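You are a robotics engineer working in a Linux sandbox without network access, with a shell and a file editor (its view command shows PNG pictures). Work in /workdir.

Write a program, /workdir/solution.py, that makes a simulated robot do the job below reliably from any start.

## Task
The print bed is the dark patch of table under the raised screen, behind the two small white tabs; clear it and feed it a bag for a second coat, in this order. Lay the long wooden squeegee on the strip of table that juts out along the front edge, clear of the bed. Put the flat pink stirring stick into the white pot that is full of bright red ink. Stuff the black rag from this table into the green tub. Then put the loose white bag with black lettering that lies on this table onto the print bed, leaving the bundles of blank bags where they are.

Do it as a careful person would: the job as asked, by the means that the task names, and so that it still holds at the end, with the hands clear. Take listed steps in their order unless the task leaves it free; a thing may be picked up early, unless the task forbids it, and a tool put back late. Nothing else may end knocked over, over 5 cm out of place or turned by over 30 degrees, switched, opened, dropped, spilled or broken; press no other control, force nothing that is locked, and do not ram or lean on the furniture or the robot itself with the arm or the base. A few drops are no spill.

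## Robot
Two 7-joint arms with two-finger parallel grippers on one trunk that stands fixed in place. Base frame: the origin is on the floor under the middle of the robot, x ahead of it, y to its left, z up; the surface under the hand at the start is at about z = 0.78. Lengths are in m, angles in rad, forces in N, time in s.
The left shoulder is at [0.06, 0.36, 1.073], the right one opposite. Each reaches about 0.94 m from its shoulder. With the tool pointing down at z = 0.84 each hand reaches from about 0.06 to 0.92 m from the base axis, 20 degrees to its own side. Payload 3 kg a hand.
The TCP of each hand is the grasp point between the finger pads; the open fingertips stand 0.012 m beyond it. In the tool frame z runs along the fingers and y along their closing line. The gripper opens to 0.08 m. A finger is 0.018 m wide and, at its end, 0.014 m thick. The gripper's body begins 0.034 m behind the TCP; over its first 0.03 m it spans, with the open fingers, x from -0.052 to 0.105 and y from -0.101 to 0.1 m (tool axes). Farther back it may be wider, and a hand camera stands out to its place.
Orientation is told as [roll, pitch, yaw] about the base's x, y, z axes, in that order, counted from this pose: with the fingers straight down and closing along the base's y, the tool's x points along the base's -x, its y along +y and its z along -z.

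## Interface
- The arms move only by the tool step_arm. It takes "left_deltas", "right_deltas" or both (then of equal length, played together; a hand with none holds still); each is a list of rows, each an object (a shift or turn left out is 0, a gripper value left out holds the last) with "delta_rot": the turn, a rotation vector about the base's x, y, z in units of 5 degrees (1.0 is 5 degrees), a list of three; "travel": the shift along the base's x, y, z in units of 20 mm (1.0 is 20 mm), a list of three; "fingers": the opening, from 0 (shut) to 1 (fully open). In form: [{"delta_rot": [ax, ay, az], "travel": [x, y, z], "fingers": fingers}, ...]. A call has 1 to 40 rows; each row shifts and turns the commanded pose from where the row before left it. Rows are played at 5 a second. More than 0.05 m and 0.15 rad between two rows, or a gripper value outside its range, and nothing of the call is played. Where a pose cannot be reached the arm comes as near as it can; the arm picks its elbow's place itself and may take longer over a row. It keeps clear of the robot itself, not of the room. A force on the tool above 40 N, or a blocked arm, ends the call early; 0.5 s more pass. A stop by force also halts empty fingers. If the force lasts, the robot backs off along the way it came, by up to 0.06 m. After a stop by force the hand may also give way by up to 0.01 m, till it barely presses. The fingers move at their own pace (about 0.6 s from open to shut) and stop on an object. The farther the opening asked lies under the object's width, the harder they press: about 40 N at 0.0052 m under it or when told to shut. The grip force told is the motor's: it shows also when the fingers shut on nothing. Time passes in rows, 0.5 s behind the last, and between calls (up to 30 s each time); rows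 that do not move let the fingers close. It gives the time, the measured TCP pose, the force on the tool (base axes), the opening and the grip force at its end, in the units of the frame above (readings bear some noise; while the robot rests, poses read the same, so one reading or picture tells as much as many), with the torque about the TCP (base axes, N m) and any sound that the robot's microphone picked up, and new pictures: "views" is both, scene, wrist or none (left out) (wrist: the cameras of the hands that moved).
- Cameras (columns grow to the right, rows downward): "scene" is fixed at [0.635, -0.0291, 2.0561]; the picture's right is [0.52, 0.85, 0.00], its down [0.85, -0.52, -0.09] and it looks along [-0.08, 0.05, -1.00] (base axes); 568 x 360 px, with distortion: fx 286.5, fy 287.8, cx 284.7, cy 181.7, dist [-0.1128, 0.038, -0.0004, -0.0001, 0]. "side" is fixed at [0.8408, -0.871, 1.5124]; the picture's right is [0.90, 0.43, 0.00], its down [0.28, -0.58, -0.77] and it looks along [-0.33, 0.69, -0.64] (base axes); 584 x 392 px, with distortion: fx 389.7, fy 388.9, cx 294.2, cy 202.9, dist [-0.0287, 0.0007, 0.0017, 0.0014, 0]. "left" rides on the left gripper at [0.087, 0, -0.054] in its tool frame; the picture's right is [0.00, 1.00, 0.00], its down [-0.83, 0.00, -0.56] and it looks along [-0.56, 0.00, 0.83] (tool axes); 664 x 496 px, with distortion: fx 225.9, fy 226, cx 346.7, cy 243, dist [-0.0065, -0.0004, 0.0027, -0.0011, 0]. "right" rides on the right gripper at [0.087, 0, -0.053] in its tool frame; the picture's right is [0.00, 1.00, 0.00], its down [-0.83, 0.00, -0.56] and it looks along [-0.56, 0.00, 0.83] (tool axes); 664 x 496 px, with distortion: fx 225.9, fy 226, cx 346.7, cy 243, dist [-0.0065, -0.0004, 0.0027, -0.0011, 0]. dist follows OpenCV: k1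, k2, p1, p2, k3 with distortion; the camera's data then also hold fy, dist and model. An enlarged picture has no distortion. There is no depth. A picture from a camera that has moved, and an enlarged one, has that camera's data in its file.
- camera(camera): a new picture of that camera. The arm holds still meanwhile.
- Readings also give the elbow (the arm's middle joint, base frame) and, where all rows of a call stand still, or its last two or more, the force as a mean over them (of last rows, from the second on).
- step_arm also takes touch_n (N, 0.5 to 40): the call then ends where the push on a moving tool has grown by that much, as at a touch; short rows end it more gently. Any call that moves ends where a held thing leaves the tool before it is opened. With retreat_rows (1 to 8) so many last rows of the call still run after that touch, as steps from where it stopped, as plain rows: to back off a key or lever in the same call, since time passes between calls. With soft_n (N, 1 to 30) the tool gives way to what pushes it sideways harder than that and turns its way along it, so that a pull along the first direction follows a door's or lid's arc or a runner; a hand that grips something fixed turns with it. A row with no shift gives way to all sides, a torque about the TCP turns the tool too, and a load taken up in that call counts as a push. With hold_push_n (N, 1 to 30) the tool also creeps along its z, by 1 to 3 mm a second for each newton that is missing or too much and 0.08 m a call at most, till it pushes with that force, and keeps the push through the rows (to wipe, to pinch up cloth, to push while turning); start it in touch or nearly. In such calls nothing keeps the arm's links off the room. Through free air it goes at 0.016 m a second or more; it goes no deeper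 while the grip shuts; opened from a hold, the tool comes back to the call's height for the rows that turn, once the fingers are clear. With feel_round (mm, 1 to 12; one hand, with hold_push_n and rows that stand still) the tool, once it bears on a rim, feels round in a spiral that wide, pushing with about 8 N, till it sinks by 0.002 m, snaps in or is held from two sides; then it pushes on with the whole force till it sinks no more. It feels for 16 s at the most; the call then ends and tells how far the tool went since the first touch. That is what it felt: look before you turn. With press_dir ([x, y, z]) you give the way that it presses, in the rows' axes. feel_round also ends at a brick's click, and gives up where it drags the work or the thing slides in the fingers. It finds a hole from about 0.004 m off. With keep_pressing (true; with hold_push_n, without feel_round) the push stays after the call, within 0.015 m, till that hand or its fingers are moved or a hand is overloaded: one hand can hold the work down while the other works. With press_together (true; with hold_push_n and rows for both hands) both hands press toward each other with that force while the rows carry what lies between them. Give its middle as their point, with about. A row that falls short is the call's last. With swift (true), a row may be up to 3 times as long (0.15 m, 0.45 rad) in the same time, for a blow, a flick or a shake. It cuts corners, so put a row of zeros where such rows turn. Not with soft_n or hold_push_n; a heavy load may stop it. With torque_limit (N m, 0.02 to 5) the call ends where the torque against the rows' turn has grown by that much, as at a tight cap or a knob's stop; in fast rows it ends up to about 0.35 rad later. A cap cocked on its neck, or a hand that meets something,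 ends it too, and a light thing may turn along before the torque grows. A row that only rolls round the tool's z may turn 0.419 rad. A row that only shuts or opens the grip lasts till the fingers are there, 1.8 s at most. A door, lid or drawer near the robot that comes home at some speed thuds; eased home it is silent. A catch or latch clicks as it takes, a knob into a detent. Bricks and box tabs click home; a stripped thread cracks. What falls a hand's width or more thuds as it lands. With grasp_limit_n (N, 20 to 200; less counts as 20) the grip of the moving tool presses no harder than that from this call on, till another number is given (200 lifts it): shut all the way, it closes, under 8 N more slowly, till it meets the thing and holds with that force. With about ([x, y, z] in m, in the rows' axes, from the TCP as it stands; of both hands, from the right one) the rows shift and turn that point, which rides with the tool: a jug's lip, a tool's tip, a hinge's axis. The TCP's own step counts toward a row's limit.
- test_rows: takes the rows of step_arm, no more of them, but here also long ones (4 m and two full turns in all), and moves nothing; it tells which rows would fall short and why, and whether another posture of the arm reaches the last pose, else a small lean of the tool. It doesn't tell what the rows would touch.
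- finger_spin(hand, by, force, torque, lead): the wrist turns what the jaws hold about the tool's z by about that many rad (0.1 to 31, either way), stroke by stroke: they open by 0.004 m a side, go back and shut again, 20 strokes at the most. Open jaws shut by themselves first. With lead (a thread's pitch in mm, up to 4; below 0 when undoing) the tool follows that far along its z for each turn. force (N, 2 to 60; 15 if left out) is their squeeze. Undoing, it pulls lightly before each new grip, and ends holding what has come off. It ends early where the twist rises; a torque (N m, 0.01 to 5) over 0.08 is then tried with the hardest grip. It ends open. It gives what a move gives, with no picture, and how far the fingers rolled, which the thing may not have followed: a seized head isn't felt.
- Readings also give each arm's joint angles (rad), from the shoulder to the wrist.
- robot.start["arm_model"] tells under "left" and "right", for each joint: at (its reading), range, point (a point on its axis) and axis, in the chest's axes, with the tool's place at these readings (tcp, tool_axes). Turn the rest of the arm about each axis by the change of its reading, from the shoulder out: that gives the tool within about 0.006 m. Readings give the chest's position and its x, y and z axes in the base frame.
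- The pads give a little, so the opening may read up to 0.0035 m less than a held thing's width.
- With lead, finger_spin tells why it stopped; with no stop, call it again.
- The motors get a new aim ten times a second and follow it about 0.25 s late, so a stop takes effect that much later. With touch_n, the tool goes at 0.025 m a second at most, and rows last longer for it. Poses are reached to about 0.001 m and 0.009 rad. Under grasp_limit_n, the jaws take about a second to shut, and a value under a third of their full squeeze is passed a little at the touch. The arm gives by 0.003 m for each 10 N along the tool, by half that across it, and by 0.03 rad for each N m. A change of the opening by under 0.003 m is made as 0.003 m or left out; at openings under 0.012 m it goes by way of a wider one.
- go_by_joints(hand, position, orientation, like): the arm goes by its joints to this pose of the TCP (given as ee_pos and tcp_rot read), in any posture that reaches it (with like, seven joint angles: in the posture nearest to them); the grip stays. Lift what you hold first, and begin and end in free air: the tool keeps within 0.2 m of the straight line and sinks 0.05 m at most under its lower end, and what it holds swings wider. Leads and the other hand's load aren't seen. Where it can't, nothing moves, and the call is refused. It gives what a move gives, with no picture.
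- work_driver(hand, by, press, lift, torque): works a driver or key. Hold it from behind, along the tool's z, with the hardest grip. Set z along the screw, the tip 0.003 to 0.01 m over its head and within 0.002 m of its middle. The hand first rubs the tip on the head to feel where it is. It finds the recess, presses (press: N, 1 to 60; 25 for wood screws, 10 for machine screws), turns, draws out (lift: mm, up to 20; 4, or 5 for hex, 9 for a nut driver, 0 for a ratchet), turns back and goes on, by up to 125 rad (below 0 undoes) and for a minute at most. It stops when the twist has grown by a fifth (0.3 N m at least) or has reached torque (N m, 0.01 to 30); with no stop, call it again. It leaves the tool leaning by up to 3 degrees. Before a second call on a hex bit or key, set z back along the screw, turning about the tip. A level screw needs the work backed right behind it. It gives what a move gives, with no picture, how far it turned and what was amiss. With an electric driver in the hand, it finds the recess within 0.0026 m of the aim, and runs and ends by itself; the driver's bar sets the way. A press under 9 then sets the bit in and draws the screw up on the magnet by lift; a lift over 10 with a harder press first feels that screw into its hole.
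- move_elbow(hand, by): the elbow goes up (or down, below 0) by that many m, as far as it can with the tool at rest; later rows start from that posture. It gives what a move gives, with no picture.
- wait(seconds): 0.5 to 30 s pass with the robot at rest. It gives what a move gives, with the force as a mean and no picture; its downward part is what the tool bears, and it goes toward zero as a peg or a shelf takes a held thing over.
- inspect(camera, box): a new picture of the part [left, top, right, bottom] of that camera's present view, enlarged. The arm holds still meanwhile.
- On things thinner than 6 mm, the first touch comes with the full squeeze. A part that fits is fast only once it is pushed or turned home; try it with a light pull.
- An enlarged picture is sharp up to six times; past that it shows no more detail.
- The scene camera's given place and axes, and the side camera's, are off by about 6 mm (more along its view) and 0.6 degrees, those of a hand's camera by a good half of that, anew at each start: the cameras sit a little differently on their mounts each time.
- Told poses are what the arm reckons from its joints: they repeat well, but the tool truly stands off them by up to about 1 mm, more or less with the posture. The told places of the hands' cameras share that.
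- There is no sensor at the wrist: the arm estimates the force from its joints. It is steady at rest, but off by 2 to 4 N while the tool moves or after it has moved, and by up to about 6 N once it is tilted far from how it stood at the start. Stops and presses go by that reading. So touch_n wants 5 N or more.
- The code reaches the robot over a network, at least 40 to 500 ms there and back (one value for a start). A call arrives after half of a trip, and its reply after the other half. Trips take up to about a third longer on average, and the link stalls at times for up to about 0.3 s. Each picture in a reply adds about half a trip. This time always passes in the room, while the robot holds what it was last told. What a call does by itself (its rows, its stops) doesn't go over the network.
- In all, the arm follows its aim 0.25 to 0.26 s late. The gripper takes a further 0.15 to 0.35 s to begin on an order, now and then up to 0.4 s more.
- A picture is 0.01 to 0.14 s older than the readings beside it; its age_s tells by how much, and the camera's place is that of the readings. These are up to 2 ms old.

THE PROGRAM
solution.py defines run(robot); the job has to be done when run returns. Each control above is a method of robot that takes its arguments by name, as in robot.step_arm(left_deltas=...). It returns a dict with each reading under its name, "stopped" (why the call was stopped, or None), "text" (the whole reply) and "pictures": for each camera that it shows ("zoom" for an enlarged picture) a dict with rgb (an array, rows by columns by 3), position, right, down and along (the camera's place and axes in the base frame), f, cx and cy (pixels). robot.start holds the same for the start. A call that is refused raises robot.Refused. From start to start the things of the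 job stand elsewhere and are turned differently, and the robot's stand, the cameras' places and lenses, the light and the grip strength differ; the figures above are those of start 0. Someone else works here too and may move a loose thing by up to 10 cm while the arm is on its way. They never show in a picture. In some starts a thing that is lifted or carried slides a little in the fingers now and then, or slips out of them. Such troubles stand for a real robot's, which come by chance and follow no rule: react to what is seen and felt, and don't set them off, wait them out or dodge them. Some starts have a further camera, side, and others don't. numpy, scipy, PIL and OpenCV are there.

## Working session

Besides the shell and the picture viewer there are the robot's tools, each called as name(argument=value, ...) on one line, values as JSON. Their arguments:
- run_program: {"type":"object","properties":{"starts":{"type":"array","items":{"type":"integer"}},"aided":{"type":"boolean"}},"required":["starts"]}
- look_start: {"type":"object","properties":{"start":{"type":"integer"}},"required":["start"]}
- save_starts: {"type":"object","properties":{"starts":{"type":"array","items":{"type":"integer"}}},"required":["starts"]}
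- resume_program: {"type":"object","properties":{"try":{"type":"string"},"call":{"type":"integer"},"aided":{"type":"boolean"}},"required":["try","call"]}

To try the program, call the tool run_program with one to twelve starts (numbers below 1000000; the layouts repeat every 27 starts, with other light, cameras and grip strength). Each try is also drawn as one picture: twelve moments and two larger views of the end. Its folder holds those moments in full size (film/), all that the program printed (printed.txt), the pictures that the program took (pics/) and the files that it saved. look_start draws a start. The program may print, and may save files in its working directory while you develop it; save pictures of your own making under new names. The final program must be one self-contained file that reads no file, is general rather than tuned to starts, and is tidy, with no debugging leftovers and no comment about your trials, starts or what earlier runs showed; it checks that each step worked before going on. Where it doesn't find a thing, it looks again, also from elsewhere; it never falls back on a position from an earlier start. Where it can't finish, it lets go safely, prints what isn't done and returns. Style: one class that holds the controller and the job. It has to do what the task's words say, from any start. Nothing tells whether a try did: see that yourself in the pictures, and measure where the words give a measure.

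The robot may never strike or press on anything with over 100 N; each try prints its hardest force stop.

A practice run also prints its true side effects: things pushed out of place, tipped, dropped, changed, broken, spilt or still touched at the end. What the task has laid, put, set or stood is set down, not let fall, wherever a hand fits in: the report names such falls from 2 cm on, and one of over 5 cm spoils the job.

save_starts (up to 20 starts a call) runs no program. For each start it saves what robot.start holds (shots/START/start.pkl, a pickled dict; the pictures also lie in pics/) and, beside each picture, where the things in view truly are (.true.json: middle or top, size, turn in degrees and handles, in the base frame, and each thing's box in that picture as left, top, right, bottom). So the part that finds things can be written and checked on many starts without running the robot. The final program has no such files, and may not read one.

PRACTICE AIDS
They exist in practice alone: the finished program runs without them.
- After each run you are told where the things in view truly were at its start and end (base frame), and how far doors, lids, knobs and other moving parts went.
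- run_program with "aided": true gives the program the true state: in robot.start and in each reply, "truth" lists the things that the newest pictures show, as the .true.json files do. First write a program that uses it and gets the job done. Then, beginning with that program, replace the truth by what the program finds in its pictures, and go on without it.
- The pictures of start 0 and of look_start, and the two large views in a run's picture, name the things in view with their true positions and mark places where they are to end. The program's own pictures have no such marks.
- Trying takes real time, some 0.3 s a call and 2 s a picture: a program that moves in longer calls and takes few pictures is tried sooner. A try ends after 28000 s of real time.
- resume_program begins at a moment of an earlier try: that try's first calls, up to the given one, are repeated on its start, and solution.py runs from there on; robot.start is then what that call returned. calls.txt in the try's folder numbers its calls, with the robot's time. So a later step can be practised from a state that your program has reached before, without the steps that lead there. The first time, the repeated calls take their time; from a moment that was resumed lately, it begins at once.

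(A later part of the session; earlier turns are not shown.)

```bash
cd /workdir && cat dev/src/a_head.py
```

```text
"""Clears the print bed of a screen-printing table and feeds it a bag for a second coat.

Things are found by fitting their shapes to the pictures: roughly from afar, then with the hand's
own camera just before the hand acts. Every step is checked in a new picture and repeated if need
be. Poses are 4 x 4 matrices in the base frame; lengths are in m and angles in rad.
"""
from itertools import product

import cv2
import numpy as np
from scipy.spatial.transform import Rotation

PI, DEG = np.pi, np.pi / 180
TABLE_Z = 0.78

# The table in its own frame: origin in the middle of the print bed, x toward the screen.
# Areas are (x from, x to, y from, y to); fixtures add the height to keep above.
BED = (-0.205, 0.205, -0.285, 0.285)
STRIP = (-0.537, -0.297, -1.147, 0.243)
BUNDLE = (-0.19, 0.23, 0.37, 0.95, 0.04)
FIXTURES = (BUNDLE,
            (0.275, 0.50, -0.32, 0.30, 0.75),       # raised screen
            (-0.07, 0.37, -1.15, -0.35, 0.25),      # bottles and tool tin
            (-0.26, -0.07, -0.75, -0.41, 0.12),     # cans and pots
            (-1.50, 0.50, 1.10, 1.60, 0.50))        # drying rack

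# The things: length, width and height, or the radii at rim and foot and the height.
SQUEEGEE = (0.295, 0.024, 0.082)
STICK = (0.17, 0.029, 0.007)
RAG = (0.15, 0.12, 0.02)
BAG = (0.556, 0.392, 0.0)
POT = (0.043, 0.037, 0.095)
TUB = (0.069, 0.052, 0.11)

# The robot.
SIDE = {"left": 1, "right": -1}
SHOULDER = {hand: np.array([0.06, 0.36 * side, 1.073]) for hand, side in SIDE.items()}
UPPER_ARM, FOREARM, WRIST_BACK, WRIST_ASIDE = 0.327, 0.393, 0.207, 0.088
SPAN = (0.26, 0.713)                                # usable distance from shoulder to wrist
YAW_RANGE = 168 * DEG                               # to either side of the hand's middle yaw
DOWN = np.diag([-1.0, 1.0, -1.0, 1.0])
FINGERTIP = 0.012
HAND_POINTS = np.array(
    [(x * half, y, z) for x, y, (half, z) in product(
        (-1, 0, 1), np.linspace(-0.1, 0.1, 7), ((0.022, -0.034), (0.03, -0.07), (0.03, -0.125)))]
    + list(product((0.068, 0.105), (-0.022, 0.022), (-0.034, -0.075)))
    + list(product((-0.052,), (-0.025, 0.025), (-0.05, -0.12))))
FINGER_POINTS = np.array(list(product((-0.009, 0.009), (-0.054, -0.04, 0.04, 0.054), (FINGERTIP,))))
ARM_RADII = np.array([0.05, 0.06, 0.085, 0.07, 0.07])


class Setback(Exception):
    """A step did not go as planned and has to be begun anew."""


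def shift(x=0.0, y=0.0, z=0.0):
    pose = np.eye(4)
    pose[:3, 3] = x, y, z
    return pose


def turn(axis, angle):
    pose = np.eye(4)
    i, j = {"x": (1, 2), "y": (2, 0), "z": (0, 1)}[axis]
    pose[i, i] = pose[j, j] = np.cos(angle)
    pose[j, i], pose[i, j] = np.sin(angle), -np.sin(angle)
    return pose


def frame(x, y, yaw=0.0, z=0.0):
    return shift(x, y, z) @ turn("z", yaw)


def tool(x, y, z, yaw, lean=0.0):
    """A TCP pose whose camera looks along yaw; a positive lean lifts the camera."""
    return frame(x, y, yaw, z) @ turn("y", lean) @ DOWN


def raised(pose, by):
    return shift(z=by) @ pose


def relative(base, pose):
    return np.linalg.inv(base) @ pose


def yaw_of(pose):
    return np.arctan2(pose[..., 1, 0], pose[..., 0, 0])


def wrap(angle):
    return (angle + PI) % (2 * PI) - PI


def gap(a, b):
    """The distance and the angle between two poses."""
    step = relative(a, b)
    return np.linalg.norm(step[:3, 3]), np.arccos(np.clip((np.trace(step) - 2) / 2, -1, 1))


def carried(poses, points):
    """Points given in the frame of one or many poses, in the base frame."""
    return points @ np.swapaxes(poses[..., :3, :3], -1, -2) + poses[..., None, :3, 3]


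def grid(*axes):
    return np.array(list(product(*(np.atleast_1d(axis) for axis in axes))), float)


def spread(half, count):
    return np.linspace(-half, half, count)


def within(area, points, margin=0.0):
    x, y = points[..., 0], points[..., 1]
    return ((x > area[0] + margin) & (x < area[1] - margin)
            & (y > area[2] + margin) & (y < area[3] - margin))


def clearance(points, blocks):
    """Distance from points to the nearest upright block (x, y, yaw, half sides, rounding, top)."""
    x, y, yaw, half_x, half_y, rounding, top = blocks.T
    dx, dy = points[..., 0, None] - x, points[..., 1, None] - y
    along = np.abs(dx * np.cos(yaw) + dy * np.sin(yaw)) - half_x
    across = np.abs(dy * np.cos(yaw) - dx * np.sin(yaw)) - half_y
    aside = (np.hypot(np.maximum(along, 0), np.maximum(across, 0))
             + np.minimum(np.maximum(along, across), 0) - rounding)
    above = points[..., 2, None] - top
    return (np.hypot(np.maximum(aside, 0), np.maximum(above, 0))
            + np.minimum(np.maximum(aside, above), 0)).min(-1)


def arm_shape(hand, poses):
    """The middles of the balls that cover wrist and forearm, and the shoulder-to-wrist distance."""
    tcp, axis = poses[..., :3, 3], poses[..., :3, 2]
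    back = tcp - WRIST_BACK * axis
    inward = SHOULDER[hand] - back + (0, 0, 0.1)
    inward -= (inward * axis).sum(-1, keepdims=True) * axis
    wrist = back + WRIST_ASIDE * inward / np.linalg.norm(inward, axis=-1, keepdims=True)
    line = wrist - SHOULDER[hand]
    span = np.linalg.norm(line, axis=-1, keepdims=True)
    line = line / span
    upward = (0, 0, 1) - line[..., 2:] * line
    upward /= np.linalg.norm(upward, axis=-1, keepdims=True)
    ahead = np.clip((span ** 2 + UPPER_ARM ** 2 - FOREARM ** 2) / (2 * span), -UPPER_ARM, UPPER_ARM)
    elbow = SHOULDER[hand] + ahead * line + np.sqrt(UPPER_ARM ** 2 - ahead ** 2) * upward
    balls = (tcp - 0.15 * axis, back, wrist, 0.75 * wrist + 0.25 * elbow, (wrist + elbow) / 2)
    return np.stack(balls, -2), span[..., 0]


def to_polar(hand, poses):
    """Radius, bearing and height about the shoulder, yaw from the wrist's middle, and tilt."""
    offset, axis = poses[..., :3, 3] - SHOULDER[hand], poses[..., :3, 2]
    bearing = np.arctan2(offset[..., 1], offset[..., 0])
    tilt = np.cross((0, 0, -1), axis)
    sine = np.linalg.norm(tilt, axis=-1, keepdims=True)
    tilt *= np.arctan2(sine, -axis[..., 2:]) / np.maximum(sine, 1e-9)
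    upright = Rotation.from_rotvec(-tilt).as_matrix() @ poses[..., :3, :3] @ DOWN[:3, :3]
    yaw = wrap(yaw_of(upright) - bearing + SIDE[hand] * PI / 4)
    return np.stack([np.hypot(offset[..., 0], offset[..., 1]), bearing, offset[..., 2], yaw,
                     tilt[..., 0], tilt[..., 1]], -1)


def from_polar(hand, polar):
    radius, bearing, height, yaw, tilt_x, tilt_y = polar.T
    zero = np.zeros_like(yaw)
    tilt = Rotation.from_rotvec(np.stack([tilt_x, tilt_y, zero], -1))
    swing = Rotation.from_rotvec(np.stack([zero, zero, yaw + bearing - SIDE[hand] * PI / 4], -1))
    poses = np.tile(np.eye(4), (len(polar), 1, 1))
    poses[:, :3, :3] = (tilt * swing).as_matrix() @ DOWN[:3, :3]
    poses[:, :3, 3] = SHOULDER[hand] + np.stack(
        [radius * np.cos(bearing), radius * np.sin(bearing), height], -1)
    return poses


def sweep(hand, stops, step, swing):
    """The poses of a move through the stops that arcs round the shoulder and spares the wrist."""
    polar = to_polar(hand, np.array(stops))
    path = [polar[:1]]
    for a, b in zip(polar, polar[1:]):
        d = b - a
        length = np.linalg.norm([d[0], d[1] * max(a[0], b[0]), d[2]])
        angle = np.linalg.norm([d[3] + d[1], d[4], d[5]])
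        count = int(np.ceil(max(length / step, angle / swing, 1)))
        path.append(np.linspace(a, b, count + 1)[1:])
    return from_polar(hand, np.vstack(path))


def strain(hand, poses):
    """How near poses come to the limits of the arm: 0 at ease, infinite beyond them."""
    span, yaw = arm_shape(hand, poses)[1], np.abs(to_polar(hand, poses)[..., 3])
    cost = (np.maximum(span - SPAN[1] + 0.025, 0) / 0.025) ** 2
    cost = cost + (np.maximum(SPAN[0] + 0.06 - span, 0) / 0.06) ** 2
    cost = cost + (np.maximum(yaw - YAW_RANGE + 0.6, 0) / 0.6) ** 2
    return np.where((span < SPAN[0]) | (span > SPAN[1]) | (yaw > YAW_RANGE), np.inf, cost)


def drawn_in(hand, pose):
    """The pose, moved toward or away from the shoulder till the arm reaches it with ease."""
    outward = (pose[:3, 3] - SHOULDER[hand]) * (1, 1, 0)
    outward /= np.linalg.norm(outward)
    for _ in range(4):
        span = arm_shape(hand, pose)[1]
        pose = shift(*outward * (np.clip(span, SPAN[0] + 0.02, SPAN[1] - 0.008) - span)) @ pose
    return pose
```

```bash
cd /workdir && cat dev/src/c_motion.py
```

```text
class PrintBedJob:
    """The controller of the two arms and the job that it does."""

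    def __init__(self, robot):
        self.robot = robot
        self.reading = dict(robot.start)
        self.table = None
        self.at = {}            # the frame of each thing that rests on the table
        self.upright = True     # whether the squeegee stands on its blade
        self.holding = {}       # for each hand that holds a thing, that thing's points

    # ------------------------------------------------------------------ moving

    def call(self, control, **arguments):
        try:
            reply = getattr(self.robot, control)(**arguments)
        except self.robot.Refused as refusal:
            raise Setback(f"{control} was refused: {refusal}")
        self.reading.update(reply)
        return reply

    def pose(self, hand):
        pose = shift(*self.reading[hand + "_ee_pos"])
        pose[:3, :3] = Rotation.from_euler("xyz", self.reading[hand + "_tcp_rot"]).as_matrix()
        return pose @ DOWN

    def width(self, hand):
        return self.reading[hand + "_width"]

    @staticmethod
    def rows(poses):
        travel = np.diff(poses[:, :3, 3], axis=0) / 0.02
        turns = poses[1:, :3, :3] @ np.swapaxes(poses[:-1, :3, :3], 1, 2)
        turns = Rotation.from_matrix(turns).as_rotvec() / (5 * DEG)
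        return [{"travel": t.tolist(), "delta_rot": r.tolist()} for t, r in zip(travel, turns)]

    def play(self, hand, stops, step, swing, opening=None, **options):
        """Moves through the stops; tells whether the move ran to its end."""
        rows = self.rows(sweep(hand, [self.pose(hand), *stops], step, swing))
        if opening is not None:
            rows[0]["fingers"] = opening / 0.08
        for part in np.array_split(rows, -(-len(rows) // 40)):
            if self.call("step_arm", **{hand + "_deltas": list(part)}, **options)["stopped"]:
                return False
        return True

    def move(self, hand, *stops, step=0.045, opening=None, **options):
        if hand in self.holding:
            step = min(step, 0.03)
        ended = self.play(hand, stops, step, min(0.14, 5 * step), opening, **options)
        distance, angle = gap(self.pose(hand), stops[-1])
        if not ended or distance > 0.012 or angle > 0.08:
            raise Setback(f"the {hand} hand did not get where it was to go")

    def feel(self, hand, goal, force=6.0):
        """Goes slowly toward goal till the hand meets something; tells how far short it ends."""
        for _ in range(4):
            before = self.pose(hand)
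            if self.play(hand, [goal], 0.003, 0.03, touch_n=force):
                break
            if gap(before, self.pose(hand))[0] < 0.002:
                break
        return gap(self.pose(hand), goal)[0]

    def fingers(self, hand, *openings):
        rows = [{"fingers": float(opening) / 0.08} for opening in openings]
        self.call("step_arm", **{hand + "_deltas": rows})
        return self.width(hand)

    def blocks(self, skip=()):
        """What the hands must keep clear of, but for the things named in skip."""
        blocks = [(*shoulder[:2], 0, 0, 0, 0.1, 1.15) for shoulder in SHOULDER.values()]
        for x0, x1, y0, y1, height in FIXTURES if self.table is not None else ():
            middle = self.table @ ((x0 + x1) / 2, (y0 + y1) / 2, height, 1)
            blocks.append((*middle[:2], yaw_of(self.table), (x1 - x0) / 2, (y1 - y0) / 2, 0,
                           middle[2]))
        length, thickness, height = SQUEEGEE
        if not self.upright:
            thickness, height = height, thickness
        sizes = {"squeegee": (length / 2, thickness / 2, 0, height),
                 "stick": (STICK[0] / 2, STICK[1] / 2, 0, STICK[2]),
                 "rag": (RAG[0] / 2, RAG[1] / 2, 0, RAG[2]),
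                 "pot": (0, 0, POT[0], POT[2]),
                 "stick in pot": (0.03, 0, 0.02, 0.15),
                 "tub": (0, 0, TUB[0], TUB[2])}
        for name, (half_x, half_y, rounding, height) in sizes.items():
            if name in self.at and name not in skip:
                pose = self.at[name]
                blocks.append((*pose[:2, 3], yaw_of(pose), half_x, half_y, rounding,
                               TABLE_Z + height))
        return np.array(blocks)

    def room(self, hand, poses, load=None, skip=()):
        """The least distance of arm, hand and load from all else, for each of the poses.

        Fingers and load may touch the table and the things named in skip.
        """
        blocks = self.blocks()
        body = carried(poses, HAND_POINTS)
        balls = arm_shape(hand, poses)[0]
        ends = FINGER_POINTS if load is None else np.vstack([FINGER_POINTS, load])
        return np.min([clearance(body, blocks).min(-1),
                       body[..., 2].min(-1) - TABLE_Z,
                       (clearance(balls, blocks[len(SHOULDER):]) - ARM_RADII).min(-1),
                       (balls[..., 2] - TABLE_Z - ARM_RADII).min(-1),
                       clearance(carried(poses, ends), self.blocks(skip)).min(-1)], 0)

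    def route(self, hand, start, goal, load=None, detours=0):
        """The lowest free way from start to goal, as (cost, stops), or None."""
        needed = min(0.025, self.room(hand, np.array([start, goal]), load).min() - 0.002)
        a, b = to_polar(hand, np.array([start, goal]))
        offsets = np.random.default_rng(0).normal(size=(detours, 6)) * (0.1, 0.25, 0, 0.6, 0, 0)
        middles = from_polar(hand, (a + b) / 2 + np.vstack([np.zeros(6), offsets]))
        ways = [[]] + [[drawn_in(hand, middle)] for middle in middles]
        for height in (0.95, 1.0, 1.05, 1.1, 1.2):
            ways.append([drawn_in(hand, raised(pose, max(height - pose[2, 3], 0)))
                         for pose in (start, middles[0], goal)])
        best = None
        for way in ways:
            poses = sweep(hand, [start, *way, goal], 0.03, 0.15)
            rise = poses[:, 2, 3].max() - max(start[2, 3], goal[2, 3])
            cost = 0.015 * len(poses) + 4 * rise
            if best and cost >= best[0]:
                continue
            span = arm_shape(hand, poses)[1]
            if (span.min() > min(SPAN[0], span[0]) - 0.01
                    and span.max() < max(SPAN[1], span[0]) + 0.002
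                    and np.abs(to_polar(hand, poses[1:])[:, 3]).max() < YAW_RANGE + 0.1
                    and self.room(hand, poses, load).min() >= needed):
                best = cost, [*way, goal]
        return best

    def rehearse(self, hand, stops):
        """Asks the robot whether the arm can follow the stops from where it is."""
        poses = sweep(hand, [self.pose(hand), *stops], 0.08, 0.3)
        if len(poses) > 41:
            poses = sweep(hand, [self.pose(hand), *stops], 0.2, 0.7)
        try:
            reply = self.call("test_rows", **{hand + "_deltas": self.rows(poses)[:40]})
        except Setback:
            return True
        return "fall short" not in reply["text"]

    def travel(self, hand, goal, opening=None, detours=0):
        way = self.route(hand, self.pose(hand), goal, self.holding.get(hand), detours)
        if way is None:
            raise Setback(f"there is no free way for the {hand} hand")
        self.move(hand, *way[1], opening=opening)

    @staticmethod
    def rest_pose(hand):
        return tool(0.27, 0.6 * SIDE[hand], 1.24, -0.45 * SIDE[hand])

    def park(self, *hands):
        """Takes the hands (both if none is named) aside, to where they overlook the table."""
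        for hand in hands or SIDE:
            if gap(self.pose(hand), self.rest_pose(hand))[0] < 0.02:
                continue
            if self.table is None:
                self.move(hand, raised(self.pose(hand), 0.05), self.rest_pose(hand))
            else:
                self.travel(hand, self.rest_pose(hand), opening=0.08)

    def make_way_for(self, hand):
        self.park(*(other for other in SIDE if other != hand))

    def take(self, hand, name, points, least, most):
        """Shuts the fingers on a thing and notes its points in the tool's frame."""
        width = self.fingers(hand, 0)
        if not least < width < most:
            self.fingers(hand, 0.08)
            raise Setback(f"the fingers did not get hold of the {name}")
        in_hand = relative(self.pose(hand), self.at.pop(name))
        self.holding[hand] = carried(in_hand, points)
        return in_hand

    def check_hold(self, hand, name, least):
        if self.width(hand) < least:
            del self.holding[hand]
            raise Setback(f"the {name} slipped out of the fingers")

    def let_go(self):
        """Sets down what a hand still holds, on the nearest free spot, and lifts both hands."""
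        for hand, load in list(self.holding.items()):
            pose = self.pose(hand)
            spots = carried(self.table, grid(spread(0.2, 9), spread(0.24, 9), 0))
            lowest = carried(pose, np.vstack([load, FINGER_POINTS, HAND_POINTS]))[:, 2].min()
            poses = np.array([shift(*(spot - (*pose[:2, 3], lowest - 0.03))) @ pose
                              for spot in [(*pose[:2, 3], TABLE_Z), *spots]])
            cost = np.linalg.norm(poses[:, :2, 3] - pose[:2, 3], axis=1) + 0.1 * strain(hand, poses)
            cost += 10 * np.maximum(0.02 - self.room(hand, poses, load), 0)
            cost[0] += 0 if within(BED, relative(self.table, pose)[:3, 3]) else 1
            try:
                self.travel(hand, poses[np.argmin(cost)])
            finally:
                self.feel(hand, raised(self.pose(hand), -0.08))
                self.move(hand, raised(self.pose(hand), 0.002))
                self.fingers(hand, *np.linspace(self.width(hand), 0.08, 5)[1:])
                del self.holding[hand]
        for hand in SIDE:
            pose = self.pose(hand)
            if pose[2, 3] < 1.0:
                back = pose @ shift(z=-0.05)
                self.play(hand, [back, drawn_in(hand, raised(back, 0.08))], 0.02, 0.1)
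        self.park()
```

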